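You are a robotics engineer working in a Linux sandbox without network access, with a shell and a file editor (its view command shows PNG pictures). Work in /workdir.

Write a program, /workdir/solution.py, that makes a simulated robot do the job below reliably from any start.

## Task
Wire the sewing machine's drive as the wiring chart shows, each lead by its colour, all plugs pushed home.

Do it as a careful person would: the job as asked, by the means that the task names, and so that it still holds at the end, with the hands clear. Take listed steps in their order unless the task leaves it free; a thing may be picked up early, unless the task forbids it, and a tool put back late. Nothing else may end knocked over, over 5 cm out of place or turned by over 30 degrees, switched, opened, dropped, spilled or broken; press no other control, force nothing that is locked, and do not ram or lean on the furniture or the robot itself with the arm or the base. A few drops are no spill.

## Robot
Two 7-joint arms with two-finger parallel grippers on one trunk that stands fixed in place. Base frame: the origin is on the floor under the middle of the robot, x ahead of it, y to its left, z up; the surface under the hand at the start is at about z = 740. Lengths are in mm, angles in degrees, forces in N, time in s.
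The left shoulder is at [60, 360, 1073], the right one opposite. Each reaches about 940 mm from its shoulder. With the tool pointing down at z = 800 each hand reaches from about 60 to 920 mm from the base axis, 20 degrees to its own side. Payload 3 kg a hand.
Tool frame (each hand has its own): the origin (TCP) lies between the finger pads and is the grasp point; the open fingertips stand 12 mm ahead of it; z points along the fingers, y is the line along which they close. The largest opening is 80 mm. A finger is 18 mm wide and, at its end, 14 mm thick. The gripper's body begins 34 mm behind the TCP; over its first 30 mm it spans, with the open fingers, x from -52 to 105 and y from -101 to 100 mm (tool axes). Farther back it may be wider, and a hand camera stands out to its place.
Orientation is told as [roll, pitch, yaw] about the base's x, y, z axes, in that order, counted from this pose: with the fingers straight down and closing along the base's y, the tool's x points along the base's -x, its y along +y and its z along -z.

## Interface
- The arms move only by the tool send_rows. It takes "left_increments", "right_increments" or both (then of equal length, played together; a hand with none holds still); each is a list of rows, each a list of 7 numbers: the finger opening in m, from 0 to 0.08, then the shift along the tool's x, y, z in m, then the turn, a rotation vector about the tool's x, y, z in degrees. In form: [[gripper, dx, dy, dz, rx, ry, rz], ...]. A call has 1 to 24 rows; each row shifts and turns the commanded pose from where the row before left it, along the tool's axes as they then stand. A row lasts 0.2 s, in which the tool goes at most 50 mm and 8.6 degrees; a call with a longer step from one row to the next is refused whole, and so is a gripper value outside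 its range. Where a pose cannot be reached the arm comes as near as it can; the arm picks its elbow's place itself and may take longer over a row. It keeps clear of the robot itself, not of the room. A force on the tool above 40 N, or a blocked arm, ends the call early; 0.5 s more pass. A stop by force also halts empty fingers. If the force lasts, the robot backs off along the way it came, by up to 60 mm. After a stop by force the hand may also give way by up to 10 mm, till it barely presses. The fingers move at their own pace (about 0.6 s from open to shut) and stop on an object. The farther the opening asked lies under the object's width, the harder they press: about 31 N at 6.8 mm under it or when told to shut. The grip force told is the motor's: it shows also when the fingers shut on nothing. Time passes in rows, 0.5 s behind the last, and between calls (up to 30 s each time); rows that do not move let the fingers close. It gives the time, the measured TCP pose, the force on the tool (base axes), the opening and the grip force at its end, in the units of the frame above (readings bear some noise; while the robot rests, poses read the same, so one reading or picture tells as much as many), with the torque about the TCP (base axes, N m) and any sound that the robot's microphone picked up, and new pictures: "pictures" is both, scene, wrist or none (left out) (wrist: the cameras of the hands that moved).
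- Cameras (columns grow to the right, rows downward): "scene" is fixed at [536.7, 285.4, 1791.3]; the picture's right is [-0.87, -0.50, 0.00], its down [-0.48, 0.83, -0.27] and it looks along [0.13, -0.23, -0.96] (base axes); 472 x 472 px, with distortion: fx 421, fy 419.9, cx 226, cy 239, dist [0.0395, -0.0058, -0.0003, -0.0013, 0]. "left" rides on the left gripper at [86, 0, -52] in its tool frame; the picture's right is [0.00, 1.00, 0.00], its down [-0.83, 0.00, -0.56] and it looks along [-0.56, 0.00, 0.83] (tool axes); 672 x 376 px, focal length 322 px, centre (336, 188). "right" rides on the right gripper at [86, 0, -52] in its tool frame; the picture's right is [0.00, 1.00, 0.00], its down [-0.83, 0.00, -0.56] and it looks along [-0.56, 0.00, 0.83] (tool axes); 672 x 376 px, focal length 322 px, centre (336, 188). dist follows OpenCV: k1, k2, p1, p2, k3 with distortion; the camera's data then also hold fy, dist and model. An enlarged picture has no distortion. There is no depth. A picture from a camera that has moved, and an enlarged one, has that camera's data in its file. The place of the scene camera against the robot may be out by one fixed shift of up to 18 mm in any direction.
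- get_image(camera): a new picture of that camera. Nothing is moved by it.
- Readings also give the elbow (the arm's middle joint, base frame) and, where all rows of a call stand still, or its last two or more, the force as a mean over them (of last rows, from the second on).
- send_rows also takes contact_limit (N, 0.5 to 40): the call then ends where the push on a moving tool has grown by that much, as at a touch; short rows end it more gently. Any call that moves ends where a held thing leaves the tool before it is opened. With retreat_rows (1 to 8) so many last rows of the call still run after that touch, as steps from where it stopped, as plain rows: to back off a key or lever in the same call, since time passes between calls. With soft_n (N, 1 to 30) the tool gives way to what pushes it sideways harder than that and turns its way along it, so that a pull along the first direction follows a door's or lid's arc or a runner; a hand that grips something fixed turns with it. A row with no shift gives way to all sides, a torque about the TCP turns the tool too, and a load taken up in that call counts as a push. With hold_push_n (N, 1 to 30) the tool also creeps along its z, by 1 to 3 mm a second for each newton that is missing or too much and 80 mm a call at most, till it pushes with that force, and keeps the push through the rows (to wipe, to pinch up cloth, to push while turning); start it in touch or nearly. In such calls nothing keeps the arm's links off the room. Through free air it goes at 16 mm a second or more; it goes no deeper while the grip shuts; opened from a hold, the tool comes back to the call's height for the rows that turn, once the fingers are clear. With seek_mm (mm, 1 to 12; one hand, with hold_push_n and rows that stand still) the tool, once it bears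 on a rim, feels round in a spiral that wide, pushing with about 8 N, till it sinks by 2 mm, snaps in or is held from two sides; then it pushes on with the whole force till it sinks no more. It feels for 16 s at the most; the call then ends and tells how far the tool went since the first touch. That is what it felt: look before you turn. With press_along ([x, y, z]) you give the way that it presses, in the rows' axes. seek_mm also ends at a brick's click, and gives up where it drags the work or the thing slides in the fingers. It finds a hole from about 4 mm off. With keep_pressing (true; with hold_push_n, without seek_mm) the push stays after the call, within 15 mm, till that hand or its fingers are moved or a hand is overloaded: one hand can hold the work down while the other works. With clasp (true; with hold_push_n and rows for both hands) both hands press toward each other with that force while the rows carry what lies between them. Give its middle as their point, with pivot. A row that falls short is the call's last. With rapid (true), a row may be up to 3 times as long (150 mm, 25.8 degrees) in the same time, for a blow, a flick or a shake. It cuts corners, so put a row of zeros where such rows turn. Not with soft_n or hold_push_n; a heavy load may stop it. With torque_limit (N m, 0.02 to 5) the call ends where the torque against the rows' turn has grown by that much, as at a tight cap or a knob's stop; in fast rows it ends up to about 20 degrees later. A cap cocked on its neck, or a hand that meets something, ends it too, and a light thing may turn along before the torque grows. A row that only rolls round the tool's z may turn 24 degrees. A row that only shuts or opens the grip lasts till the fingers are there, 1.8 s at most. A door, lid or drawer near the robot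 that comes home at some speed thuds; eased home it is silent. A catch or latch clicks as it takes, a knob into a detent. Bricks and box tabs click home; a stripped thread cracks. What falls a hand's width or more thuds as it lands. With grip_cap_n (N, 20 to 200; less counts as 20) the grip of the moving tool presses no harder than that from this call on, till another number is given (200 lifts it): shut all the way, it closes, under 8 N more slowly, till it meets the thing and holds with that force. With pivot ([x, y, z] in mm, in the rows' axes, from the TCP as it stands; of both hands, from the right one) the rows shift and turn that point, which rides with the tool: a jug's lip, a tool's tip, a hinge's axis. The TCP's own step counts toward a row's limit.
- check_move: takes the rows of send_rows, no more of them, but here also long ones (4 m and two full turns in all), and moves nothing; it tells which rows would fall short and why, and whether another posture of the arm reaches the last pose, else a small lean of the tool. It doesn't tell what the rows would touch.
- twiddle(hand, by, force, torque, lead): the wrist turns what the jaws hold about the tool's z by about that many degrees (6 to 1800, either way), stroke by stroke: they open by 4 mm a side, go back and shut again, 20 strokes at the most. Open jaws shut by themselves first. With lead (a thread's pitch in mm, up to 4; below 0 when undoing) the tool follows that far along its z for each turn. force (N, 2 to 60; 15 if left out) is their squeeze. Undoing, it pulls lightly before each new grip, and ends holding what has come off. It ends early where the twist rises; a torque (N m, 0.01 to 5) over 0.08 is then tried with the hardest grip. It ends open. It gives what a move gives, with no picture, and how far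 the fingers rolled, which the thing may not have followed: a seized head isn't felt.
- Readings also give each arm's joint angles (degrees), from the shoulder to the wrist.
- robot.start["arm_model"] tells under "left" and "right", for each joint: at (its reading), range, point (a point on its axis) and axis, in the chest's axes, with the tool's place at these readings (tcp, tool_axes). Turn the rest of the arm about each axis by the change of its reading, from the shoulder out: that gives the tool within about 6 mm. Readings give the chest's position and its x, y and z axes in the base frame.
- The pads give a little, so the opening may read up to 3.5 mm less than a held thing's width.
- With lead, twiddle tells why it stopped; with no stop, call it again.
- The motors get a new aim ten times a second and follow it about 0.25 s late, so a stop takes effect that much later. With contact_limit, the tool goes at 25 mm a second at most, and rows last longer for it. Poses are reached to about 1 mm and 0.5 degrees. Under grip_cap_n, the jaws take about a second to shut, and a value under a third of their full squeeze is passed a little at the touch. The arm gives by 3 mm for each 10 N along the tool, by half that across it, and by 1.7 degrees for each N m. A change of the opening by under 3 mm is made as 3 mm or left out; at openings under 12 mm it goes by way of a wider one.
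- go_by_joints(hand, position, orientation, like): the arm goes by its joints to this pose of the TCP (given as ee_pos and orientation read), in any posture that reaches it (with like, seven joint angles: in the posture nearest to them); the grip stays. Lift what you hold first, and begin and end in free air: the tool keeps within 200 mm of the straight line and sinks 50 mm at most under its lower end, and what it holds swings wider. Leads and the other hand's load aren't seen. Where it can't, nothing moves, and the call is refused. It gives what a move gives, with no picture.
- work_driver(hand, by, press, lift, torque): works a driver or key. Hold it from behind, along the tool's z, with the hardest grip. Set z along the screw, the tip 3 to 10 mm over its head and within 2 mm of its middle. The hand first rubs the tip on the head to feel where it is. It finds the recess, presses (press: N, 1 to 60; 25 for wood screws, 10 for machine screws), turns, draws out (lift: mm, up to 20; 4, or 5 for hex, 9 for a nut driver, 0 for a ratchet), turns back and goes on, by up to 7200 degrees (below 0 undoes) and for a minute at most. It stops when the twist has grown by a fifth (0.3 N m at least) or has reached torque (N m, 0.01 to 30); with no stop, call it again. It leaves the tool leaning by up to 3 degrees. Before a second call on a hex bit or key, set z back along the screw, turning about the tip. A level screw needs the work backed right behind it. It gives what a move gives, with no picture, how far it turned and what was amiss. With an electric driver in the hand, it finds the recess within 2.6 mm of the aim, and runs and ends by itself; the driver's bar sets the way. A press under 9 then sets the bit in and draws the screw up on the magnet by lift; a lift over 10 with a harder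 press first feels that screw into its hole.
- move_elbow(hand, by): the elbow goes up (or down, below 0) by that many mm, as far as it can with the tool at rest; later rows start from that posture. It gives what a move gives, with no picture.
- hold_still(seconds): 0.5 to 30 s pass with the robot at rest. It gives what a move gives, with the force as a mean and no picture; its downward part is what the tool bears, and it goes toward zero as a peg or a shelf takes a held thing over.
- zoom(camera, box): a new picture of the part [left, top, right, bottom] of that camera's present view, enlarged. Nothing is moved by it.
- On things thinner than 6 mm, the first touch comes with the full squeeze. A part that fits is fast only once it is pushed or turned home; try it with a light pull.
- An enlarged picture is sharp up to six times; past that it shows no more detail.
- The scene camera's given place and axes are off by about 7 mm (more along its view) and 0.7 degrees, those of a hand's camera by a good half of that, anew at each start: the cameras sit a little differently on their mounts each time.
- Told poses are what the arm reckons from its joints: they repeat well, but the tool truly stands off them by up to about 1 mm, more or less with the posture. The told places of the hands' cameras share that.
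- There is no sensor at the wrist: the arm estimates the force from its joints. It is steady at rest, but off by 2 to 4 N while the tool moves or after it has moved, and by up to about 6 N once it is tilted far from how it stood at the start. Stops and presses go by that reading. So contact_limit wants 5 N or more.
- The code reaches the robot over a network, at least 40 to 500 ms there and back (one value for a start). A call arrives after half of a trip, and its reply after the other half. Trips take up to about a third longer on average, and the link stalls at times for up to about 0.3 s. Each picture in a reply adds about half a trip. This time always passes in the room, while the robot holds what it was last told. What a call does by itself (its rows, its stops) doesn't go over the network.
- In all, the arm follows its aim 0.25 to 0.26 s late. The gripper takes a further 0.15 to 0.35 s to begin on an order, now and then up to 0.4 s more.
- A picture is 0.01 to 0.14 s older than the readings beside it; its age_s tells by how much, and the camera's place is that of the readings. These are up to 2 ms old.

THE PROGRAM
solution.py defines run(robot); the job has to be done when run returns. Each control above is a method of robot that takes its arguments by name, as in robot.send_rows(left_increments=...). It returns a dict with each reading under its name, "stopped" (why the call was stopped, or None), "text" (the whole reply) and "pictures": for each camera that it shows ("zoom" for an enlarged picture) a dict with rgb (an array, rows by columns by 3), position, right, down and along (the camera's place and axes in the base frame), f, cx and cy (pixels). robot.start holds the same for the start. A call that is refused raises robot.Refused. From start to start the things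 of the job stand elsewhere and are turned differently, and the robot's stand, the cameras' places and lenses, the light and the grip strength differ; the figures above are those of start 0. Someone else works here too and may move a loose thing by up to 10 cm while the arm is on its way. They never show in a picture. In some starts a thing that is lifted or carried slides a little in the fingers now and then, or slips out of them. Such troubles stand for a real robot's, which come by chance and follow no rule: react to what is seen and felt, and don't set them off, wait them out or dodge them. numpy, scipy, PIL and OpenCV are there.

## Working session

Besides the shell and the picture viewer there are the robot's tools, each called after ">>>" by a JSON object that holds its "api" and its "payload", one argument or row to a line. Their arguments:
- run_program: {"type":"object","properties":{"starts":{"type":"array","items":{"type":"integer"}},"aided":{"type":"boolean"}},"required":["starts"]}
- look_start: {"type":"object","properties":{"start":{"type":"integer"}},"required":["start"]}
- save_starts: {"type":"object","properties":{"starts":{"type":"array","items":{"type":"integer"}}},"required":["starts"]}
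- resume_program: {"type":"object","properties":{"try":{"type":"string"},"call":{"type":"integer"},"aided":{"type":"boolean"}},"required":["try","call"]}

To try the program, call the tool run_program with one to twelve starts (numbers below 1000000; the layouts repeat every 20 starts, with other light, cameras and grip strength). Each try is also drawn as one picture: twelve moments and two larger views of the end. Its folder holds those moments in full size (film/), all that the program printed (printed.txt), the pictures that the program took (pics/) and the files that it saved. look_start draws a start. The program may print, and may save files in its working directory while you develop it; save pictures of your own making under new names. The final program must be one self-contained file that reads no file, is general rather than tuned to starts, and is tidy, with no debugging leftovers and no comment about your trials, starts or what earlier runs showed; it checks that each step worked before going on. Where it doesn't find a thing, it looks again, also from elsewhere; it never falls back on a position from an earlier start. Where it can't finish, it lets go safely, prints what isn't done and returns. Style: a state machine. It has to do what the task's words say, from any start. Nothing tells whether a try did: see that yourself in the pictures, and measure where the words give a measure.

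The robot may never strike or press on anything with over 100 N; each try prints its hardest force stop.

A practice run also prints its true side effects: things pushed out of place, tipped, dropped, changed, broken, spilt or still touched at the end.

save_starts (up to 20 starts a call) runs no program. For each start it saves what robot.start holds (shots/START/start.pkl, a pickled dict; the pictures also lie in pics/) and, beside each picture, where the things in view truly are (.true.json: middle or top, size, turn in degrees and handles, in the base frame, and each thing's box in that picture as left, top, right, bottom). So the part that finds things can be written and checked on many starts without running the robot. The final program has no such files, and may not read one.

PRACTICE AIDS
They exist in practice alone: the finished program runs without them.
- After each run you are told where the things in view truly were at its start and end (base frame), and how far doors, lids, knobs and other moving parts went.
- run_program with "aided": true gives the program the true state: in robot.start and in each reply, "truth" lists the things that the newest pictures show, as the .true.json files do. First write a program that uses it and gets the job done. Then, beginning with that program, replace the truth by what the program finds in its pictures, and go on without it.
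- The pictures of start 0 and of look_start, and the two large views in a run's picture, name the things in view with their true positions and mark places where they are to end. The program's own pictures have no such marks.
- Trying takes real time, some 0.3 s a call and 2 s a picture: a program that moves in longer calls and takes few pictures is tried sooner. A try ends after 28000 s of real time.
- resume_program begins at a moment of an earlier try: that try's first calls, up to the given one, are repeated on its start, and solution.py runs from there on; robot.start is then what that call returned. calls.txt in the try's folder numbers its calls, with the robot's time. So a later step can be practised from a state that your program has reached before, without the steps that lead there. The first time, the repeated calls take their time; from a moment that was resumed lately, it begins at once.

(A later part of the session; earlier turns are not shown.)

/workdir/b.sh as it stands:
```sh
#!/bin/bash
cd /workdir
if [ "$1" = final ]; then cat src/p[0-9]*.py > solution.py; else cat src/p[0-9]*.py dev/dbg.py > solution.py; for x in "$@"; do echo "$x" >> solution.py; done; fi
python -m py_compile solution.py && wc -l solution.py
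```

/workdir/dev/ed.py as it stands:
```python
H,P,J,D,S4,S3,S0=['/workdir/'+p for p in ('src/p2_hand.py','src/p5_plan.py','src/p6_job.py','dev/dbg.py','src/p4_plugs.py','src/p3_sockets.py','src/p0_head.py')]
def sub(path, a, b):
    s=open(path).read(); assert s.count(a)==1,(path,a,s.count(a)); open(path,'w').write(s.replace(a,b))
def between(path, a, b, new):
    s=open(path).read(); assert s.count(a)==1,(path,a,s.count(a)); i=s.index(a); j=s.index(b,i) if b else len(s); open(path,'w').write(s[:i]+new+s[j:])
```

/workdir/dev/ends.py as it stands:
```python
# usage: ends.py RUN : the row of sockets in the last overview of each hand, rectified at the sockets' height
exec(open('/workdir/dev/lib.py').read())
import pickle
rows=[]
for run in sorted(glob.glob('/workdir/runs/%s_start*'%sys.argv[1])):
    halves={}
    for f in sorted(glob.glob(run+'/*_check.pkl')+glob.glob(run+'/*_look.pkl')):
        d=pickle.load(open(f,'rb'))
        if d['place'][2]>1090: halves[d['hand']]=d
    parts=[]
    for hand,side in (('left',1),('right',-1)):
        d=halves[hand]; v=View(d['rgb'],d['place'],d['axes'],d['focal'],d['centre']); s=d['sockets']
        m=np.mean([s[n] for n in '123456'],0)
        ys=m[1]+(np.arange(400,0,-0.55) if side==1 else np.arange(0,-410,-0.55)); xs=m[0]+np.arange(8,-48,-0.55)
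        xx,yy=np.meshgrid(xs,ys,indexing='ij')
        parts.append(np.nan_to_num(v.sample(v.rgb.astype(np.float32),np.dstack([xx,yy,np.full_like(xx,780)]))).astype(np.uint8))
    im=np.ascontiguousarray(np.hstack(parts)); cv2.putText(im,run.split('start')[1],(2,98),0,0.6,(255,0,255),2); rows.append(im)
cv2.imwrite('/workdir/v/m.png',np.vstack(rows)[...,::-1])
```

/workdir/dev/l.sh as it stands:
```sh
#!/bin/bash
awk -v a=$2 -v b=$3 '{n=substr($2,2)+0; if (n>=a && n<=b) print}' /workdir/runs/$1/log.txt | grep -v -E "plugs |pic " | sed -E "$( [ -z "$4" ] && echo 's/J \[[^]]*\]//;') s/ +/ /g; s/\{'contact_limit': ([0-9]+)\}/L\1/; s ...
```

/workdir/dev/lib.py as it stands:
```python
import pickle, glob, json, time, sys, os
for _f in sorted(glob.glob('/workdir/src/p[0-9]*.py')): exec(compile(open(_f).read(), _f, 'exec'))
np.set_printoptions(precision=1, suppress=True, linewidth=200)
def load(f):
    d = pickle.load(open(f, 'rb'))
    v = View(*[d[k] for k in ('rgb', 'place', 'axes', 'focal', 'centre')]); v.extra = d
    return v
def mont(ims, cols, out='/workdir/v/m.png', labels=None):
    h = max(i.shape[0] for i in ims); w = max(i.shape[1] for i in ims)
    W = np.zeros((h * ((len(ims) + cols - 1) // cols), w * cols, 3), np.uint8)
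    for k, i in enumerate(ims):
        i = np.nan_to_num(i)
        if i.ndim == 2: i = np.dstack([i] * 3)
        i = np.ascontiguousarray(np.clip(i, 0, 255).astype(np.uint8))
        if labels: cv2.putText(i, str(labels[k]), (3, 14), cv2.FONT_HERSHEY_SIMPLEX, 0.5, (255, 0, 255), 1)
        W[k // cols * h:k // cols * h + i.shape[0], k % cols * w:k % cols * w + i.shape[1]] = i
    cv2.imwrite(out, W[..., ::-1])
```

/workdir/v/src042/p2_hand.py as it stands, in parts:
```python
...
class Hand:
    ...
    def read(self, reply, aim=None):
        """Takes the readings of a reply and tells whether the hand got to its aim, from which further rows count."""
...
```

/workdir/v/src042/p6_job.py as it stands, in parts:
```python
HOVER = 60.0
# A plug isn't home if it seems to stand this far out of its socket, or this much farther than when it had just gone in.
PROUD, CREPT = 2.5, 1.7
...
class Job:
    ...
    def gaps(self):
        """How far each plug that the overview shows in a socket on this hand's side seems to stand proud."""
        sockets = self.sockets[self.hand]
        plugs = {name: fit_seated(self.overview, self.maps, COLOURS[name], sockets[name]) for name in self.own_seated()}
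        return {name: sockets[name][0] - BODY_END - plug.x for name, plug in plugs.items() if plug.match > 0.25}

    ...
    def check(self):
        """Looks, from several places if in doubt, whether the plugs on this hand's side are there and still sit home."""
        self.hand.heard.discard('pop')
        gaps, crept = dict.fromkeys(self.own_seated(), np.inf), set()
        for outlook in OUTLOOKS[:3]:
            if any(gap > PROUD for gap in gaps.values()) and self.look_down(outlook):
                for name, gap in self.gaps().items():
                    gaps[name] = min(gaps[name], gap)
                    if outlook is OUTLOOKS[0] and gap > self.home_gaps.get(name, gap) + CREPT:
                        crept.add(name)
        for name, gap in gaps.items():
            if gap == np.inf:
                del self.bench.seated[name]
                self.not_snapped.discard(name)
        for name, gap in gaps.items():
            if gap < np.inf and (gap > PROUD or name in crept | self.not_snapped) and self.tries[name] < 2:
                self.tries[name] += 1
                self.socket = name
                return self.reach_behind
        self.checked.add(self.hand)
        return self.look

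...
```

```bash
cd /workdir && dev/s '042_start*' 200 | grep -E '^==|!!|UNHOOK|SHED|limit|behind|topple|thud|pop|take_back|CORD' | cut -c1-210; python dev/ends.py 042
```

```text
== 042_start41
573 c355 black d173 y-174 72°  op21 RUN22 c7.2 4 |w11.6 dz2.4 |h10.6 |E n1 3.7(-1.3,-0.5) |P n10 17.6(-1.7,-0.2) |behind -43.4(-1.5,6.7) snap
== 042_start42
== 042_start43
== 042_start46
467 c282 red d117 y7 -122°  sk45 op48 c3.3 power <c291 left the tool> |w17.0 |h1.4 take_back |to d143 y-21 -122° c2.5
623 c366 yellow d196 y4 -100°  op25 RUN22 c2.8 encoder !!c376 take: met yellow plug
654 c384 yellow d195 y4 -100°  op23 RUN34 c3.2 encoder <c391 limit at 40> |w16.3 |h8.8 |E n1 3.9 |P n10 13.1 snap
== 042_start47
== 042_start48
== 042_start49
== 042_start50
== 042_start51
1117 c659 red d196 y200 -114°  sk8 op30 c0.9 2 |w16.9 |h9.6 |E n1 1.9 |P n18 7.7 |behind -41.9(0.2,2.1) snap |gaps tre:0.0 pow:-1.0 enc:-1.0 1:-0.5 3:0.5 2:0.5 |gaps lam:0.5 lif:0.5 pan:-0.5 5:0.0 4:0
== 042_start57
404 c220 red d83 y65 -68°  sk45 op48 c4.6 None |w29.7 SHORT !!c236 move_aside: HELD
== 042_start58
20 c13 white d200 y-39 98°  ln26 op19 c2.3 lamp !!c16 approach: the white moved
40 c23 white d200 y-40 98°  ln26 op19 RUN22 c3.9 lamp |w11.6 |h10.2 ok |UNHOOK c60 z78
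732 c429 white d236 y-87 90°  op19 c0.3 6 !!c433 approach: the white moved
1048 c619 black d178 y-185 79°  op19 c0.3 4 |w12.0 !!c635 carry: HELD SHORT
== 042_start64
199 c118 blue d63 y-112 69°  sk-30 op39 c5.2 panel |w16.4 |h12.1 |E n3 8.4 |P n20 16.2 |behind -40.8(-0.8,4.9) snap
1108 c653 red d200 y152 -98°  op24 RUN-24 c4.5 2 |w17.1 REF… |h10.4 ok |gaps tre:0.0 pow:-2.0 enc:-2.0 3:0.5 1:-1.0 2:-1.5 |gaps lam:-3.0 lif:-0.5 pan:-2.5 5:1.5(+1.5) 4:2.5(+3.0) 6:-4.0 |behind -40.5
```

View /workdir/v/m.png

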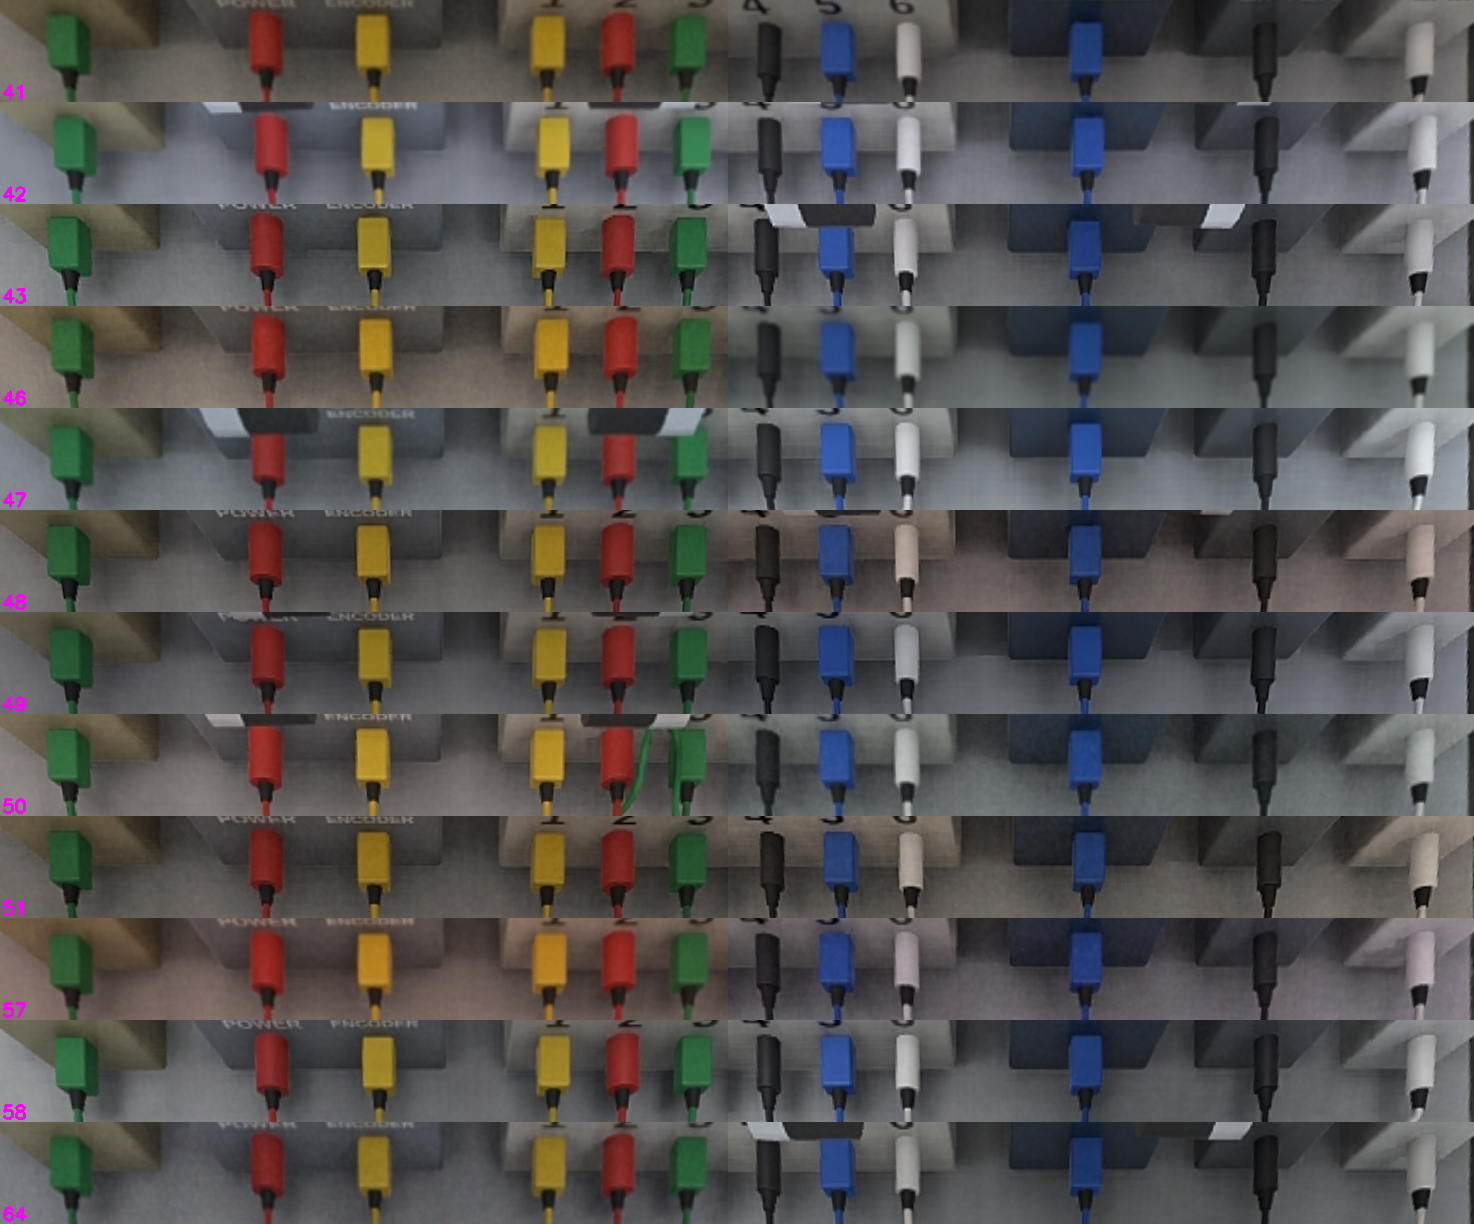

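```bash
cd /workdir && dev/l.sh 042_start46 386 394; echo; dev/l.sh 042_start41 380 415; echo; grep -c . runs/042_start41/calls.txt; grep -E "REFUSED" runs/042_start41/log.txt | wc -l; dev/s '042_start41' 260 | tail -16
```

```text
c386 l [505.6 46.2 814.8] [0.0 -30.1 -99.5] F [-1.5 1.6 -1.6] w 0.0 30.6 
c387 STATE straddle left
c389 l L10 [504.3 46.6 774.4] [0.0 -30.1 -99.5] F [-2.1 0.3 -0.2] w 0.0 29.9 
c390 l [504.3 46.6 774.4] [0.0 -30.1 -99.5] F [-1.9 0.3 -0.1] w 22.9 0.1 
c390 STATE take left
c391 l L8 [503.7 47.0 755.4] [0.0 -30.1 -99.5] F [-1.2 0.8 -1.2] T [-0.07 -0.01 0.36] w 22.9 0.1 row 7 : the force on the tool passed its limit at 40 N 
c392 l [503.6 47.0 756.3] [0.0 -30.1 -99.5] F [-1.2 1.4 -2.4] w 22.9 0.1 
c393 l L8 [497.6 12.7 755.7] [0.0 -30.0 -99.5] F [-1.2 0.6 0.2] w 22.9 0.0 
c394 l L8 [497.6 12.8 755.4] [0.0 -30.0 -99.5] F [-1.9 0.5 1.9] w 22.9 0.1 

c380 r [661.3 81.2 784.0] [-0.1 -29.8 0.1] F [-1.2 2.0 -0.1] w 11.4 28.9 
c380 NOTE face hold 10.6 enter
c380 STATE enter right
c381 r L8 [667.2 80.3 783.2] [-0.2 -29.7 0.0] F [-0.6 1.2 -0.6] T [0.16 0.06 -0.06] w 11.6 29.1 row 12 : touch
c381 NOTE enter n1 [ 3.7 -1.3 -0.5] 
c381 STATE push_home right
c382 r [667.2 80.4 783.1] [0.0 -29.8 -0.3] F [-6.3 -1.3 -0.5] w 11.6 28.9 
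c383 r [667.6 80.5 783.0] [-0.1 -29.7 -0.2] F [-11.5 -2.2 -0.1] w 11.6 29.1 
c384 r [668.1 80.6 782.6] [-0.1 -29.5 -0.2] F [-17.3 -3.1 0.4] w 11.6 28.6 
c385 r [669.6 80.4 782.5] [0.0 -29.3 -0.2] F [-19.1 -1.7 0.6] w 11.6 28.6 
c386 r [671.3 80.7 782.1] [0.0 -29.3 -0.2] F [-20.3 -0.8 0.9] w 11.8 29.6 
c387 r [674.3 80.3 782.7] [-0.2 -29.2 0.1] F [-20.0 -0.6 0.1] w 12.0 29.2 
c388 r [676.2 80.3 782.5] [-0.1 -29.2 0.1] F [-20.7 0.0 2.9] w 11.6 29.3 
c389 r [680.4 79.8 783.6] [-0.2 -29.3 0.3] F [-13.9 1.6 -0.1] w 12.0 28.9 
c390 r [681.1 79.9 783.5] [0.0 -29.5 0.3] F [-8.3 3.6 -0.7] w 11.6 28.7 
c391 r [681.1 79.9 783.5] [0.0 -29.5 0.3] F [1.1 0.7 0.1] w 18.6 0.1 
c391 NOTE push_home n10 [17.6 -1.7 -0.2] 
c391 STATE push_from_behind right
c393 r L10 [644.6 82.8 777.7] [0.0 -30.2 0.3] F [0.3 -1.1 -0.9] w 18.6 0.1 
c394 r [644.7 82.4 777.6] [0.0 -30.2 0.2] F [0.5 -1.9 -0.7] w 9.6 0.7 
c395 r [645.8 82.0 777.5] [0.0 -30.2 0.2] F [-0.9 -3.1 0.1] w 9.6 1.4 
c396 r [648.7 81.6 777.7] [-0.1 -30.2 0.2] F [0.6 -3.2 -0.7] w 9.6 1.3 
c397 r [650.4 82.1 777.8] [-0.1 -30.2 0.2] F [-1.6 -4.3 -0.4] w 10.0 1.5 
c398 r [651.6 82.2 777.9] [-0.1 -30.1 0.2] F [-5.9 -5.6 -0.7] w 10.0 2.4 
c399 r [651.8 82.5 777.7] [0.1 -30.2 0.0] F [-11.9 -6.2 0.4] w 10.2 2.3 
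c400 r [651.9 82.6 777.7] [0.1 -30.1 0.0] F [-17.0 -6.7 1.2] w 10.4 2.7 
c401 r [652.0 82.7 777.5] [0.0 -29.9 0.0] F [-23.9 -6.3 2.3] w 10.4 2.8 
c402 r [652.0 83.0 777.6] [-0.1 -29.7 0.0] F [-30.7 -7.9 2.4] w 10.6 3.4 
c403 r [652.0 82.9 777.6] [-0.1 -29.7 0.1] F [-32.2 -7.2 2.5] w 10.4 2.7 
c404 r [652.0 82.8 777.6] [-0.1 -29.6 0.1] F [-31.4 -6.7 0.7] w 10.4 2.3 
c405 r [652.0 82.9 777.6] [0.0 -29.6 0.1] F [-32.0 -7.1 2.1] w 10.4 2.9 
c406 r [652.0 82.8 777.6] [0.0 -29.7 0.1] F [-34.2 -7.0 4.1] w 10.4 2.5 
c407 r [652.0 82.9 777.6] [0.0 -29.7 0.1] F [-32.1 -7.3 2.4] w 10.4 3.5 
c408 r [652.1 83.0 777.5] [-0.1 -29.6 0.0] F [-34.6 -8.9 3.2] w 10.6 4.0 
c409 r [652.1 82.9 777.5] [-0.1 -29.7 0.0] F [-32.2 -7.5 2.5] w 10.4 3.4 
c410 r [653.8 81.1 777.9] [0.0 -29.5 0.1] F [-28.7 -5.5 2.5] w 7.8 12.9 heard: snap
c411 r [654.0 81.0 778.1] [-0.3 -29.7 0.2] F [-32.6 -6.6 2.2] w 8.0 12.0 
c412 r [653.8 80.0 778.9] [0.2 -30.3 0.2] F [-9.0 -1.2 -2.5] w 8.6 2.2 
c413 r [653.7 80.1 779.1] [0.2 -30.3 0.2] F [0.4 -0.5 -2.6] w 19.6 0.0 
c413 NOTE behind [-43.4 -1.5 6.7] snap
c413 STATE rise right
c415 r L10 [655.0 77.8 814.8] [0.2 -30.2 0.2] F [0.6 0.2 -1.7] w 19.6 0.0 

910
2
F 697 Y 102
17 c13 white d208 y-190 80°  op19 c0.3 lamp |w11.6 |h10.2 ok
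82 c53 black d135 y-112 91°  op19 c0.3 lifter |w11.6 |h9.3 ok
145 c93 blue d91 y-136 103° BODY sk-52 ln22 op54 c5.9 None |w16.4 |to d131 y-233 103° c4.2
186 c116 blue d54 y-130 88° BODY sk-60 ln22 op60 c6.7 None |w30.2 |to d123 y-135 28° c2.5
228 c139 blue d123 y-131 101°  sk-8 op29 c0.9 panel |w16.4 |h7.9 |E n1 4. |P n12 11.9 snap
316 c198 green d149 y34 -76°  ln26 op23 c4.3 treadle |w16.4 |h11.4 ok
385 c238 red d77 y-15 -67° BODY sk45 ln22 op54 c5.4 None <c247 left the tool> |w16.6 |to d156 y-38 -67° c3.0
426 c262 red d45 y-4 -68°  sk45 op48 c3.3 power <c271 left the tool> |w17.0 |h10.8 |E n1 7.7(-1.5,0.5) |P n8 13.1(-1.7,0.3) snap
496 c304 yellow d152 y153 -118°  op23 RUN22 c3.1 encoder |w16.4 REF… |h13.0 ok
573 c355 black d173 y-174 72°  op21 RUN22 c7.2 4 |w11.6 dz2.4 |h10.6 |E n1 3.7(-1.3,-0.5) |P n10 17.6(-1.7,-0.2) |behind -43.4(-1.5,6.7) snap
670 c426 yellow d184 y162 -97°  op25 c0.7 1 |w16.4 |h12.9 ok
740 c472 blue d153 y-148 75°  op25 c0.4 5 |w16.4 |h10.9 ok
809 c517 green d192 y51 -78°  op25 c0.4 3 |w16.4 |h12.6 ok
878 c563 white d274 y-219 70°  op19 c0.3 6 |w12.0 |h10.4 ok
947 c606 red d156 y13 -83°  op24 c0.4 2 |w17.2 |h11.8 |E n2 9.1 |P n10 20. snap |gaps tre:0.0 pow:-2.0 enc:-2.0 1:-1.0 3:0.5 2:-1.5 |gaps lam:1.0 lif:3.5 pan:3.5 4:3.0 5:3.0 6:2.5 |gaps pan:5.0 4:4.0 5:4.0 6:1.5 |gaps lam:0.0(-2.0) lif:2.5(-2.0) pan:3.5 4:3.0 
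```

```bash
cd /workdir && python - <<'E'
exec(open('/workdir/dev/ed.py').read())
sub(J,"""                for name, gap in self.gaps().items():
                    gaps[name] = min(gaps[name], gap)
""","""                seen = self.gaps()
                common = max(0, np.median([0, *seen.values()]))
                for name, gap in seen.items():
                    gaps[name] = min(gaps[name], gap - common)
""")
sub(J,"# A plug isn't home if it seems to stand this far out of its socket, or this much farther than when it had just gone in.",
      "# A plug isn't home if it seems to stand this much farther out than its neighbours, or than when it had just gone in.")
E
cp -r src v/src043 && ./b.sh
```

```text
1571 solution.py
```

>>> {"api": "run_program", "payload": {
  "starts": [60,65,53,54,55,56,59,72,84,70,78,66]
}}

```text
start 60: the program ran to its end; ended at 1294 s after 668 calls; force stops 0; side effects: none; picture: runs/043_start60/film.png
truly, at the start (base frame, mm): red lead middle [710.0, 291.0, 743.0]; red plug middle [697.0, 145.0, 749.0], turned -23.0 degrees; red plug middle [664.0, 159.0, 749.0], turned -23.0 degrees; yellow lead middle [574.0, 377.0, 744.0]; yellow plug middle [609.0, 234.0, 747.0], turned 8.0 degrees; yellow plug middle [573.0, 235.0, 747.0], turned 5.0 degrees; green lead middle [541.0, 336.0, 743.0]; green plug middle [532.0, 192.0, 747.0], turned -9.0 degrees; green plug middle [497.0, 199.0, 747.0], turned -9.0 degrees; blue lead middle [617.0, -113.0, 744.0]; blue plug middle [700.0, 0.0, 747.0], turned -24.0 degrees; blue plug middle [668.0, 28.0, 747.0], turned -28.0 degrees; black lead middle [601.0, -60.0, 744.0]; black plug middle [609.0, 80.0, 746.0], turned 6.0 degrees; black plug middle [573.0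, 81.0, 746.0], turned 1.0 degrees; white lead middle [481.0, -168.0, 743.0]
truly, at the end (base frame, mm): red lead middle [601.0, 240.0, 758.0]; red plug middle [732.0, 355.0, 774.0], turned 91.0 degrees; red plug middle [732.0, 159.0, 774.0], turned 90.0 degrees; yellow lead middle [595.0, 268.0, 754.0]; yellow plug middle [732.0, 295.0, 774.0], turned 90.0 degrees; yellow plug middle [732.0, 198.0, 774.0], turned 90.0 degrees; green lead middle [625.0, 292.0, 756.0]; green plug middle [732.0, 465.0, 774.0], turned 91.0 degrees; green plug middle [732.0, 120.0, 774.0], turned 89.0 degrees; blue lead middle [624.0, -51.0, 756.0]; blue plug middle [732.0, -97.0, 774.0], turned -89.0 degrees; blue plug middle [732.0, 42.0, 774.0], turned -89.0 degrees; black lead middle [630.0, -40.0, 765.0]; black plug middle [731.0, -198.0, 774.0], turned -91.0 degrees; black plug middle [731.0, 81.0, 774.0], turned -90.0 degrees; white lead middle [612.0, -141.0, 756.0]
END t=1293 vacant [] tries 17 troubles 1

start 65: the program ran to its end; ended at 1079 s after 649 calls; force stops 0; side effects: none; picture: runs/043_start65/film.png
truly, at the start (base frame, mm): red lead middle [556.0, 190.0, 748.0]; red plug middle [524.0, 68.0, 749.0], turned 3.0 degrees; red plug middle [488.0, 67.0, 749.0], turned 3.0 degrees; yellow lead middle [559.0, 268.0, 743.0]; yellow plug middle [599.0, 129.0, 747.0], turned 9.0 degrees; yellow plug middle [563.0, 124.0, 747.0], turned 9.0 degrees; green lead middle [482.0, 279.0, 743.0]; green plug middle [514.0, 138.0, 747.0], turned 5.0 degrees; green plug middle [478.0, 135.0, 747.0], turned 5.0 degrees; blue lead middle [563.0, -194.0, 743.0]; blue plug middle [582.0, -51.0, 747.0], turned 0.0 degrees; blue plug middle [546.0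, -51.0, 747.0], turned 0.0 degrees; black lead middle [463.0, -173.0, 743.0]; black plug middle [502.0, -36.0, 746.0], turned -9.0 degrees; black plug middle [466.0, -31.0, 746.0], turned -9.0 degrees; white lead middle [344.0, -228.0, 728.0]
truly, at the end (base frame, mm): red lead middle [511.0, 231.0, 758.0]; red plug middle [632.0, 305.0, 774.0], turned 90.0 degrees; red plug middle [632.0, 109.0, 774.0], turned 90.0 degrees; yellow lead middle [498.0, 227.0, 753.0]; yellow plug middle [632.0, 245.0, 774.0], turned 90.0 degrees; yellow plug middle [632.0, 148.0, 774.0], turned 90.0 degrees; green lead middle [525.0, 242.0, 760.0]; green plug middle [632.0, 415.0, 774.0], turned 91.0 degrees; green plug middle [632.0, 70.0, 774.0], turned 90.0 degrees; blue lead middle [496.0, -93.0, 753.0]; blue plug middle [633.0, -147.0, 774.0], turned -90.0 degrees; blue plug middle [632.0, -8.0, 774.0], turned -90.0 degrees; black lead middle [510.0, -106.0, 756.0]; black plug middle [631.0, -248.0, 774.0], turned -90.0 degrees; black plug middle [631.0, 31.0, 774.0], turned -89.0 degrees; white lead middle [511.0, -192.0, 758.0]
END t=1079 vacant [] tries 16 troubles 0

start 53: the program ran to its end; ended at 1072 s after 623 calls; force stops 1, the hardest at 43 N; side effects: none; picture: runs/043_start53/film.png
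truly, at the start (base frame, mm): red lead middle [581.0, 114.0, 743.0]; red plug middle [607.0, -13.0, 749.0], turned 29.0 degrees; red plug middle [576.0, -31.0, 749.0], turned 29.0 degrees; yellow lead middle [545.0, 237.0, 743.0]; yellow plug middle [558.0, 91.0, 747.0], turned -1.0 degrees; yellow plug middle [522.0, 98.0, 747.0], turned -8.0 degrees; green lead middle [487.0, 294.0, 743.0]; green plug middle [470.0, 156.0, 747.0], turned -14.0 degrees; green plug middle [442.0, 155.0, 747.0], turned -18.0 degrees; blue lead middle [660.0, -369.0, 743.0]; blue plug middle [657.0, -223.0, 747.0], turned 8.0 degrees; blue plug middle [621.0, -231.0, 747.0], turned 8.0 degrees; black lead middle [567.0, -121.0, 743.0]; black plug middle [494.0, 1.0, 746.0], turned 38.0 degrees; black plug middle [466.0, -21.0, 746.0], turned 38.0 degrees; white lead middle [452.0, -306.0, 743.0]
truly, at the end (base frame, mm): red lead middle [554.0, 126.0, 753.0]; red plug middle [682.0, 205.0, 774.0], turned 90.0 degrees; red plug middle [682.0, 9.0, 774.0], turned 90.0 degrees; yellow lead middle [543.0, 102.0, 754.0]; yellow plug middle [682.0, 145.0, 774.0], turned 90.0 degrees; yellow plug middle [682.0, 48.0, 774.0], turned 90.0 degrees; green lead middle [575.0, 143.0, 759.0]; green plug middle [682.0, 315.0, 774.0], turned 91.0 degrees; green plug middle [682.0, -30.0, 774.0], turned 90.0 degrees; blue lead middle [548.0, -200.0, 753.0]; blue plug middle [682.0, -247.0, 774.0], turned -89.0 degrees; blue plug middle [682.0, -108.0, 774.0], turned -89.0 degrees; black lead middle [596.0, -214.0, 761.0]; black plug middle [681.0, -348.0, 774.0], turned -90.0 degrees; black plug middle [681.0, -69.0, 774.0], turned 90.0 degrees; white lead middle [562.0, -291.0, 755.0]
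END t=1071 vacant [] tries 16 troubles 2

start 54: the program ran to its end; ended at 1242 s after 715 calls; force stops 0; side effects: none; picture: runs/043_start54/film.png
truly, at the start (base frame, mm): red lead middle [605.0, 222.0, 743.0]; red plug middle [639.0, 82.0, 749.0], turned 6.0 degrees; red plug middle [603.0, 78.0, 749.0], turned 6.0 degrees; yellow lead middle [509.0, 154.0, 743.0]; yellow plug middle [554.0, 28.0, 747.0], turned 33.0 degrees; yellow plug middle [524.0, 9.0, 747.0], turned 33.0 degrees; green lead middle [432.0, 234.0, 743.0]; green plug middle [488.0, 101.0, 747.0], turned 16.0 degrees; green plug middle [454.0, 91.0, 747.0], turned 16.0 degrees; blue lead middle [664.0, -297.0, 743.0]; blue plug middle [654.0, -151.0, 747.0], turned 23.0 degrees; blue plug middle [620.0, -165.0, 747.0], turned 23.0 degrees; black lead middle [579.0, -167.0, 743.0]; black plug middle [658.0, -46.0, 746.0], turned -12.0 degrees; black plug middle [623.0, -38.0, 746.0], turned -12.0 degrees; white lead middle [423.0, -278.0, 743.0]
truly, at the end (base frame, mm): red lead middle [553.0, 168.0, 753.0]; red plug middle [682.0, 255.0, 774.0], turned 90.0 degrees; red plug middle [682.0, 59.0, 774.0], turned 90.0 degrees; yellow lead middle [546.0, 172.0, 754.0]; yellow plug middle [682.0, 195.0, 774.0], turned 91.0 degrees; yellow plug middle [682.0, 97.0, 774.0], turned 90.0 degrees; green lead middle [576.0, 194.0, 758.0]; green plug middle [682.0, 365.0, 774.0], turned 91.0 degrees; green plug middle [682.0, 20.0, 774.0], turned 89.0 degrees; blue lead middle [550.0, -149.0, 751.0]; blue plug middle [682.0, -197.0, 774.0], turned -90.0 degrees; blue plug middle [682.0, -59.0, 774.0], turned -89.0 degrees; black lead middle [569.0, -140.0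, 756.0]; black plug middle [680.0, -297.0, 774.0], turned -92.0 degrees; black plug middle [681.0, -20.0, 774.0], turned -90.0 degrees; white lead middle [562.0, -241.0, 756.0]
END t=1242 vacant [] tries 19 troubles 2

start 55: the program ran to its end; ended at 1220 s after 641 calls; force stops 0; side effects: none; picture: runs/043_start55/film.png
truly, at the start (base frame, mm): red lead middle [713.0, 298.0, 743.0]; red plug middle [699.0, 152.0, 749.0], turned -27.0 degrees; red plug middle [667.0, 168.0, 749.0], turned -27.0 degrees; yellow lead middle [589.0, 233.0, 743.0]; yellow plug middle [560.0, 92.0, 747.0], turned -19.0 degrees; yellow plug middle [526.0, 103.0, 747.0], turned -19.0 degrees; green lead middle [497.0, 413.0, 743.0]; green plug middle [522.0, 271.0, 747.0], turned 3.0 degrees; green plug middle [486.0, 269.0, 747.0], turned 3.0 degrees; blue lead middle [642.0, -182.0, 743.0]; blue plug middle [680.0, -43.0, 747.0], turned -8.0 degrees; blue plug middle [645.0, -38.0, 747.0], turned -8.0 degrees; black lead middle [555.0, -129.0, 743.0]; black plug middle [600.0, 6.0, 746.0], turned -11.0 degrees; black plug middle [565.0, 13.0, 746.0], turned -11.0 degrees; white lead middle [492.0, -126.0, 743.0]
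truly, at the end (base frame, mm): red lead middle [599.0, 253.0, 754.0]; red plug middle [732.0, 355.0, 774.0], turned 90.0 degrees; red plug middle [732.0, 158.0, 774.0], turned 90.0 degrees; yellow lead middle [593.0, 244.0, 753.0]; yellow plug middle [732.0, 295.0, 774.0], turned 90.0 degrees; yellow plug middle [732.0, 197.0, 774.0], turned 90.0 degrees; green lead middle [625.0, 292.0, 756.0]; green plug middle [732.0, 465.0, 774.0], turned 92.0 degrees; green plug middle [732.0, 120.0, 774.0], turned 89.0 degrees; blue lead middle [596.0, -43.0, 753.0]; blue plug middle [732.0, -97.0, 774.0], turned -90.0 degrees; blue plug middle [732.0, 42.0, 774.0], turned -90.0 degrees; black lead middle [610.0, -58.0, 756.0]; black plug middle [731.0, -198.0, 774.0], turned -90.0 degrees; black plug middle [731.0, 80.0, 774.0], turned -90.0 degrees; white lead middle [611.0, -141.0, 757.0]
END t=1220 vacant [] tries 16 troubles 0

start 56: the program ran to its end; ended at 1148 s after 678 calls; force stops 0; side effects: none; picture: runs/043_start56/film.png
truly, at the start (base frame, mm): red lead middle [606.0, 200.0, 743.0]; red plug middle [584.0, 56.0, 749.0], turned -32.0 degrees; red plug middle [554.0, 75.0, 749.0], turned -32.0 degrees; yellow lead middle [519.0, 206.0, 743.0]; yellow plug middle [490.0, 65.0, 747.0], turned -19.0 degrees; yellow plug middle [456.0, 77.0, 747.0], turned -19.0 degrees; green lead middle [402.0, 306.0, 743.0]; green plug middle [436.0, 166.0, 747.0], turned 6.0 degrees; green plug middle [401.0, 162.0, 747.0], turned 6.0 degrees; blue lead middle [587.0, -201.0, 743.0]; blue plug middle [598.0, -55.0, 747.0], turned 12.0 degrees; blue plug middle [563.0, -63.0, 747.0], turned 12.0 degrees; black lead middle [461.0, -228.0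, 743.0]; black plug middle [508.0, -94.0, 746.0], turned -12.0 degrees; black plug middle [473.0, -86.0, 746.0], turned -12.0 degrees; white lead middle [389.0, -202.0, 743.0]
truly, at the end (base frame, mm): red lead middle [497.0, 205.0, 756.0]; red plug middle [632.0, 305.0, 774.0], turned 90.0 degrees; red plug middle [632.0, 109.0, 774.0], turned 90.0 degrees; yellow lead middle [493.0, 206.0, 753.0]; yellow plug middle [632.0, 245.0, 774.0], turned 90.0 degrees; yellow plug middle [632.0, 148.0, 774.0], turned 90.0 degrees; green lead middle [527.0, 243.0, 756.0]; green plug middle [632.0, 415.0, 774.0], turned 90.0 degrees; green plug middle [632.0, 70.0, 774.0], turned 89.0 degrees; blue lead middle [494.0, -84.0, 753.0]; blue plug middle [632.0, -147.0, 774.0], turned -90.0 degrees; blue plug middle [632.0, -8.0, 774.0], turned -90.0 degrees; black lead middle [510.0, -106.0, 756.0]; black plug middle [631.0, -248.0, 774.0], turned -90.0 degrees; black plug middle [631.0, 31.0, 774.0], turned -90.0 degrees; white lead middle [512.0, -192.0, 756.0]
END t=1147 vacant [] tries 17 troubles 0

start 59: the program ran to its end; ended at 1198 s after 733 calls; force stops 1, the hardest at 60 N; side effects: none; picture: runs/043_start59/film.png
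truly, at the start (base frame, mm): red lead middle [709.0, 181.0, 743.0]; red plug middle [707.0, 37.0, 749.0], turned -8.0 degrees; red plug middle [671.0, 42.0, 749.0], turned -8.0 degrees; yellow lead middle [551.0, 190.0, 743.0]; yellow plug middle [556.0, 47.0, 747.0], turned -4.0 degrees; yellow plug middle [520.0, 48.0, 747.0], turned -6.0 degrees; green lead middle [580.0, 274.0, 744.0]; green plug middle [637.0, 147.0, 747.0], turned 11.0 degrees; green plug middle [599.0, 125.0, 747.0], turned 14.0 degrees; blue lead middle [709.0, -267.0, 743.0]; blue plug middle [681.0, -123.0, 747.0], turned 36.0 degrees; blue plug middle [652.0, -144.0, 747.0], turned 36.0 degrees; black lead middle [614.0, -171.0, 743.0]; black plug middle [640.0, -33.0, 746.0], turned 29.0 degrees; black plug middle [609.0, -50.0, 746.0], turned 29.0 degrees; white lead middle [496.0, -166.0, 743.0]
truly, at the end (base frame, mm): red lead middle [657.0, 255.0, 756.0]; red plug middle [732.0, 305.0, 774.0], turned 90.0 degrees; red plug middle [732.0, 109.0, 774.0], turned -91.0 degrees; yellow lead middle [592.0, 201.0, 754.0]; yellow plug middle [732.0, 245.0, 774.0], turned 90.0 degrees; yellow plug middle [732.0, 148.0, 774.0], turned 90.0 degrees; green lead middle [632.0, 248.0, 762.0]; green plug middle [732.0, 415.0, 774.0], turned 91.0 degrees; green plug middle [732.0, 70.0, 774.0], turned 89.0 degrees; blue lead middle [596.0, -88.0, 752.0]; blue plug middle [732.0, -147.0, 774.0], turned -90.0 degrees; blue plug middle [732.0, -8.0, 774.0], turned -90.0 degrees; black lead middle [616.0, -95.0, 755.0]; black plug middle [731.0, -248.0, 774.0], turned -90.0 degrees; black plug middle [731.0, 31.0, 774.0], turned -90.0 degrees; white lead middle [612.0, -191.0, 755.0]
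END t=1198 vacant [] tries 18 troubles 1

start 72: the program ran to its end; ended at 1139 s after 702 calls; force stops 0; side effects: none; picture: runs/043_start72/film.png
truly, at the start (base frame, mm): red lead middle [617.0, 180.0, 743.0]; red plug middle [668.0, 45.0, 749.0], turned 13.0 degrees; red plug middle [632.0, 37.0, 749.0], turned 13.0 degrees; yellow lead middle [617.0, 325.0, 744.0]; yellow plug middle [616.0, 181.0, 747.0], turned -8.0 degrees; yellow plug middle [580.0, 185.0, 747.0], turned -8.0 degrees; green lead middle [489.0, 352.0, 743.0]; green plug middle [534.0, 215.0, 747.0], turned 11.0 degrees; green plug middle [498.0, 208.0, 747.0], turned 11.0 degrees; blue lead middle [712.0, -171.0, 743.0]; blue plug middle [694.0, -25.0, 747.0], turned 29.0 degrees; blue plug middle [662.0, -43.0, 747.0], turned 29.0 degrees; black lead middle [541.0, -183.0, 744.0]; black plug middle [602.0, -51.0, 746.0], turned -17.0 degrees; black plug middle [568.0, -46.0, 746.0], turned -18.0 degrees; white lead middle [517.0, -212.0, 744.0]
truly, at the end (base frame, mm): red lead middle [617.0, 210.0, 755.0]; red plug middle [732.0, 305.0, 774.0], turned 90.0 degrees; red plug middle [732.0, 109.0, 774.0], turned 90.0 degrees; yellow lead middle [594.0, 216.0, 754.0]; yellow plug middle [732.0, 246.0, 774.0], turned 89.0 degrees; yellow plug middle [732.0, 148.0, 774.0], turned 89.0 degrees; green lead middle [625.0, 242.0, 757.0]; green plug middle [732.0, 415.0, 774.0], turned 92.0 degrees; green plug middle [732.0, 70.0, 774.0], turned 89.0 degrees; blue lead middle [595.0, -63.0, 754.0]; blue plug middle [732.0, -147.0, 774.0], turned -90.0 degrees; blue plug middle [732.0, -8.0, 774.0], turned -90.0 degrees; black lead middle [619.0, -139.0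, 754.0]; black plug middle [731.0, -248.0, 774.0], turned -90.0 degrees; black plug middle [730.0, 31.0, 775.0], turned -89.0 degrees; white lead middle [626.0, -159.0, 756.0]
END t=1139 vacant [] tries 18 troubles 1

start 84: the program ran to its end; ended at 1622 s after 796 calls; force stops 0; side effects: none; picture: runs/043_start84/film.png
truly, at the start (base frame, mm): red lead middle [614.0, 191.0, 743.0]; red plug middle [606.0, 45.0, 749.0], turned -21.0 degrees; red plug middle [572.0, 58.0, 749.0], turned -21.0 degrees; yellow lead middle [521.0, 187.0, 743.0]; yellow plug middle [468.0, 53.0, 747.0], turned -29.0 degrees; yellow plug middle [436.0, 70.0, 747.0], turned -29.0 degrees; green lead middle [421.0, 297.0, 743.0]; green plug middle [442.0, 154.0, 747.0], turned 1.0 degrees; green plug middle [406.0, 153.0, 747.0], turned 1.0 degrees; blue lead middle [514.0, -188.0, 744.0]; blue plug middle [581.0, -60.0, 747.0], turned -20.0 degrees; blue plug middle [548.0, -48.0, 747.0], turned -20.0 degrees; black lead middle [482.0, -206.0, 745.0]; black plug middle [491.0, -62.0, 746.0], turned -3.0 degrees; black plug middle [464.0, -68.0, 746.0], turned -3.0 degrees; white lead middle [425.0, -243.0, 743.0]
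truly, at the end (base frame, mm): red lead middle [503.0, 199.0, 752.0]; red plug middle [632.0, 305.0, 774.0], turned 90.0 degrees; red plug middle [632.0, 109.0, 774.0], turned 90.0 degrees; yellow lead middle [492.0, 194.0, 754.0]; yellow plug middle [632.0, 245.0, 774.0], turned 90.0 degrees; yellow plug middle [632.0, 148.0, 774.0], turned 90.0 degrees; green lead middle [525.0, 243.0, 756.0]; green plug middle [632.0, 415.0, 774.0], turned 91.0 degrees; green plug middle [632.0, 70.0, 774.0], turned 89.0 degrees; blue lead middle [494.0, -77.0, 753.0]; blue plug middle [632.0, -147.0, 774.0], turned -90.0 degrees; blue plug middle [632.0, -8.0, 774.0], turned -89.0 degrees; black lead middle [510.0, -109.0, 756.0]; black plug middle [631.0, -248.0, 774.0], turned -90.0 degrees; black plug middle [631.0, 31.0, 774.0], turned -90.0 degrees; white lead middle [513.0, -188.0, 755.0]
END t=1621 vacant [] tries 23 troubles 4

start 70: the program ran to its end; ended at 1196 s after 689 calls; force stops 0; side effects: none; picture: runs/043_start70/film.png
truly, at the start (base frame, mm): red lead middle [573.0, 264.0, 743.0]; red plug middle [594.0, 121.0, 749.0], turned 1.0 degrees; red plug middle [558.0, 120.0, 749.0], turned 1.0 degrees; yellow lead middle [468.0, 343.0, 743.0]; yellow plug middle [504.0, 203.0, 747.0], turned 7.0 degrees; yellow plug middle [468.0, 198.0, 747.0], turned 7.0 degrees; green lead middle [367.0, 245.0, 742.0]; green plug middle [420.0, 111.0, 747.0], turned 14.0 degrees; green plug middle [385.0, 102.0, 747.0], turned 14.0 degrees; blue lead middle [582.0, -154.0, 743.0]; blue plug middle [608.0, -13.0, 747.0], turned -2.0 degrees; blue plug middle [572.0, -9.0, 747.0], turned -3.0 degrees; black lead middle [525.0, -191.0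, 744.0]; black plug middle [488.0, -52.0, 746.0], turned 23.0 degrees; black plug middle [457.0, -68.0, 746.0], turned 27.0 degrees; white lead middle [465.0, 2.0, 743.0]
truly, at the end (base frame, mm): red lead middle [501.0, 260.0, 754.0]; red plug middle [632.0, 355.0, 774.0], turned 90.0 degrees; red plug middle [632.0, 159.0, 774.0], turned 90.0 degrees; yellow lead middle [493.0, 258.0, 754.0]; yellow plug middle [632.0, 296.0, 774.0], turned 90.0 degrees; yellow plug middle [632.0, 198.0, 774.0], turned 90.0 degrees; green lead middle [525.0, 292.0, 757.0]; green plug middle [632.0, 465.0, 774.0], turned 91.0 degrees; green plug middle [632.0, 120.0, 774.0], turned 89.0 degrees; blue lead middle [497.0, -45.0, 755.0]; blue plug middle [632.0, -98.0, 774.0], turned -88.0 degrees; blue plug middle [632.0, 42.0, 774.0], turned -90.0 degrees; black lead middle [512.0, -66.0, 756.0]; black plug middle [631.0, -198.0, 774.0], turned -90.0 degrees; black plug middle [631.0, 81.0, 774.0], turned -90.0 degrees; white lead middle [518.0, -118.0, 757.0]
END t=1195 vacant [] tries 16 troubles 0

start 78: the program ran to its end; ended at 1524 s after 831 calls; force stops 0; side effects: none; picture: runs/043_start78/film.png
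truly, at the start (base frame, mm): red lead middle [541.0, 124.0, 743.0]; red plug middle [541.0, -20.0, 749.0], turned -5.0 degrees; red plug middle [505.0, -17.0, 749.0], turned -5.0 degrees; yellow lead middle [478.0, 306.0, 743.0]; yellow plug middle [514.0, 166.0, 747.0], turned 7.0 degrees; yellow plug middle [478.0, 162.0, 747.0], turned 7.0 degrees; green lead middle [390.0, 170.0, 743.0]; green plug middle [436.0, 33.0, 747.0], turned 11.0 degrees; green plug middle [401.0, 26.0, 747.0], turned 11.0 degrees; blue lead middle [536.0, -238.0, 743.0]; blue plug middle [580.0, -100.0, 747.0], turned -11.0 degrees; blue plug middle [545.0, -94.0, 747.0], turned -11.0 degrees; black lead middle [475.0, -299.0, 743.0]; black plug middle [501.0, -159.0, 746.0], turned -3.0 degrees; black plug middle [465.0, -157.0, 746.0], turned -3.0 degrees; white lead middle [428.0, -183.0, 743.0]
truly, at the end (base frame, mm): red lead middle [501.0, 163.0, 753.0]; red plug middle [632.0, 255.0, 774.0], turned 90.0 degrees; red plug middle [632.0, 59.0, 774.0], turned 90.0 degrees; yellow lead middle [500.0, 130.0, 760.0]; yellow plug middle [632.0, 195.0, 774.0], turned 88.0 degrees; yellow plug middle [632.0, 97.0, 774.0], turned 90.0 degrees; green lead middle [528.0, 193.0, 753.0]; green plug middle [632.0, 365.0, 774.0], turned 91.0 degrees; green plug middle [632.0, 19.0, 774.0], turned 90.0 degrees; blue lead middle [494.0, -134.0, 753.0]; blue plug middle [632.0, -197.0, 774.0], turned -90.0 degrees; blue plug middle [632.0, -58.0, 774.0], turned -90.0 degrees; black lead middle [514.0, -147.0, 755.0]; black plug middle [631.0, -298.0, 774.0], turned -91.0 degrees; black plug middle [631.0, -20.0, 774.0], turned -90.0 degrees; white lead middle [518.0, -210.0, 761.0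]
END t=1523 vacant [] tries 23 troubles 4

start 66: the program ran to its end; ended at 1224 s after 633 calls; force stops 0; side effects: none; picture: runs/043_start66/film.png
truly, at the start (base frame, mm): red lead middle [640.0, 150.0, 743.0]; red plug middle [604.0, 9.0, 749.0], turned -30.0 degrees; red plug middle [573.0, 27.0, 749.0], turned -30.0 degrees; yellow lead middle [525.0, 142.0, 743.0]; yellow plug middle [498.0, 5.0, 747.0], turned -11.0 degrees; yellow plug middle [462.0, 11.0, 747.0], turned -11.0 degrees; green lead middle [381.0, 206.0, 724.0]; green plug middle [476.0, 103.0, 747.0], turned 37.0 degrees; green plug middle [447.0, 82.0, 747.0], turned 36.0 degrees; blue lead middle [641.0, -236.0, 744.0]; blue plug middle [665.0, -95.0, 747.0], turned -4.0 degrees; blue plug middle [633.0, -93.0, 747.0], turned 8.0 degrees; black lead middle [591.0, -202.0, 744.0]; black plug middle [572.0, -61.0, 746.0], turned 14.0 degrees; black plug middle [537.0, -69.0, 746.0], turned 16.0 degrees; white lead middle [472.0, -253.0, 743.0]
truly, at the end (base frame, mm): red lead middle [554.0, 161.0, 753.0]; red plug middle [682.0, 255.0, 774.0], turned 90.0 degrees; red plug middle [682.0, 59.0, 774.0], turned 90.0 degrees; yellow lead middle [544.0, 163.0, 753.0]; yellow plug middle [682.0, 195.0, 774.0], turned 90.0 degrees; yellow plug middle [682.0, 98.0, 774.0], turned 90.0 degrees; green lead middle [575.0, 192.0, 757.0]; green plug middle [682.0, 365.0, 774.0], turned 91.0 degrees; green plug middle [682.0, 20.0, 774.0], turned 89.0 degrees; blue lead middle [569.0, -177.0, 755.0]; blue plug middle [683.0, -197.0, 774.0], turned -90.0 degrees; blue plug middle [682.0, -58.0, 774.0], turned -90.0 degrees; black lead middle [573.0, -151.0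, 764.0]; black plug middle [681.0, -298.0, 774.0], turned -90.0 degrees; black plug middle [681.0, -19.0, 774.0], turned -90.0 degrees; white lead middle [562.0, -241.0, 756.0]
END t=1224 vacant [] tries 16 troubles 0
```

```bash
cd /workdir && dev/s '043_start*' 200 | grep -E '^==|!!|UNHOOK|SHED|limit|behind|topple|thud|pop|take_back|CORD' | cut -c1-210; python dev/ends.py 043
```

```text
== 043_start53
250 c140 blue d108 y-137 103°  sk-15 op39 c1.8 panel |w16.5 |h8.7 |E n1 7.2 <c171 limit at 43> |P n7 13.(0.5,-1.4) snap
340 c194 green d224 y209 -105°  sk-8 op25 RUN22 c5.3 treadle !!c204 take: met green plug
889 c518 white d255 y-145 84°  op19 RUN-24 c3.2 6 !!c522 approach: the white moved
== 043_start54
630 c354 yellow d141 y29 -52°  sk-8 op25 RUN22 c3.7 encoder !!c364 take: met yellow plug
885 c504 blue d168 y-179 135°  op25 c0.7 5 |w16.7 !!c519 carry: HELD
== 043_start55
== 043_start56
== 043_start59
737 c434 green d156 y176 -79°  op25 c0.4 3 |w16.2 |h10.0 |E n1 4.4 |P n17 8.9 |behind -41.6(0.2,6.9) snap
903 c544 red d135 y98 -102°  op24 RUN-24 c4.5 2 |w16.8 |h5.7 |E n2 5.5(0.3,-4.8) |P n14 6.4(0.5,-4.3) <c597 limit at 60> |behind -46.8(-0.,3.5) |gaps tre:0.5(+1.5) pow:-2.0 enc:-2.0 3:0.0 2:1.5 <c622 
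1038 c635 white d252 y-99 85°  op19 c1.2 6 !!c638 approach: the white moved
== 043_start60
987 c509 green d233 y155 -86°  op55 c10.1 3 |w18.0 !!c523 move_aside: HELD
== 043_start65
== 043_start66
== 043_start70
20 c13 white d129 y34 110°  sk-8 op21 RUN-24 c2.6 lamp |w11.7 |h4.7 ok |UNHOOK c50 z76
229 c126 blue d14 y-122 65° CORD sk-15 ln10 op36 c12.8 None |w3.0 |to d182 y-352 30° c3.7
1071 c605 yellow d204 y39 -76°  op25 c0.4 1 |w16.5 |h12.1 ok |gaps tre:-1.0 pow:-2.5 enc:-2.0 3:0.0 2:-1.0 1:-1.5 |gaps lam:-3.0 lif:-0.5 pan:-0.5 6:-1.5(+2.5) 5:-1.5 4:-2.0 |behind -40.8(-1.1,8.9) |g
== 043_start72
524 c323 yellow d153 y134 -100°  sk-8 op29 RUN34 c8.0 encoder !!c334 take: met yellow plug
919 c568 black d184 y-49 143°  op21 RUN-24 c4.4 4 |w12.3 |h0.5 take_back |to d219 y-55 143° c1.7
== 043_start78
22 c13 white d200 y-39 98°  ln26 op19 c2.3 lamp |w11.6 |h8.5 |E n1 4.7 |P n11 10.7(-0.2,4.) snap |UNHOOK c51 z67
735 c404 red d32 y201 -45° CORD sk30 ln10 op36 c13.3 None |w2.7 |to d170 y262 -10° c0.6
789 c431 white d236 y-89 93°  op19 c0.3 6 !!c435 approach: the white moved
1045 c573 red d96 y224 -17°  sk8 op24 RUN-24 c8.5 2 !!c582 take: met red plug
1157 c634 black d179 y-186 80°  op19 c0.3 4 |w11.9 !!c650 carry: HELD
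1208 c662 black d112 y-88 43°  op19 c1.5 4 |w11.6 !!c676 carry: HELD
== 043_start84
23 c13 white d228 y-151 101°  op19 c0.3 lamp !!c16 approach: the white moved
1310 c636 white d276 y-221 70°  op21 c1.3 6 |w11.8 !!c652 carry: HELD
1362 c664 white d257 y-208 72°  op19 c0.3 6 |w11.8 !!c678 carry: HELD SHORT
1416 c694 white d259 y-215 83°  sk15 op27 c1.3 6 !!c698 approach: the white moved
```

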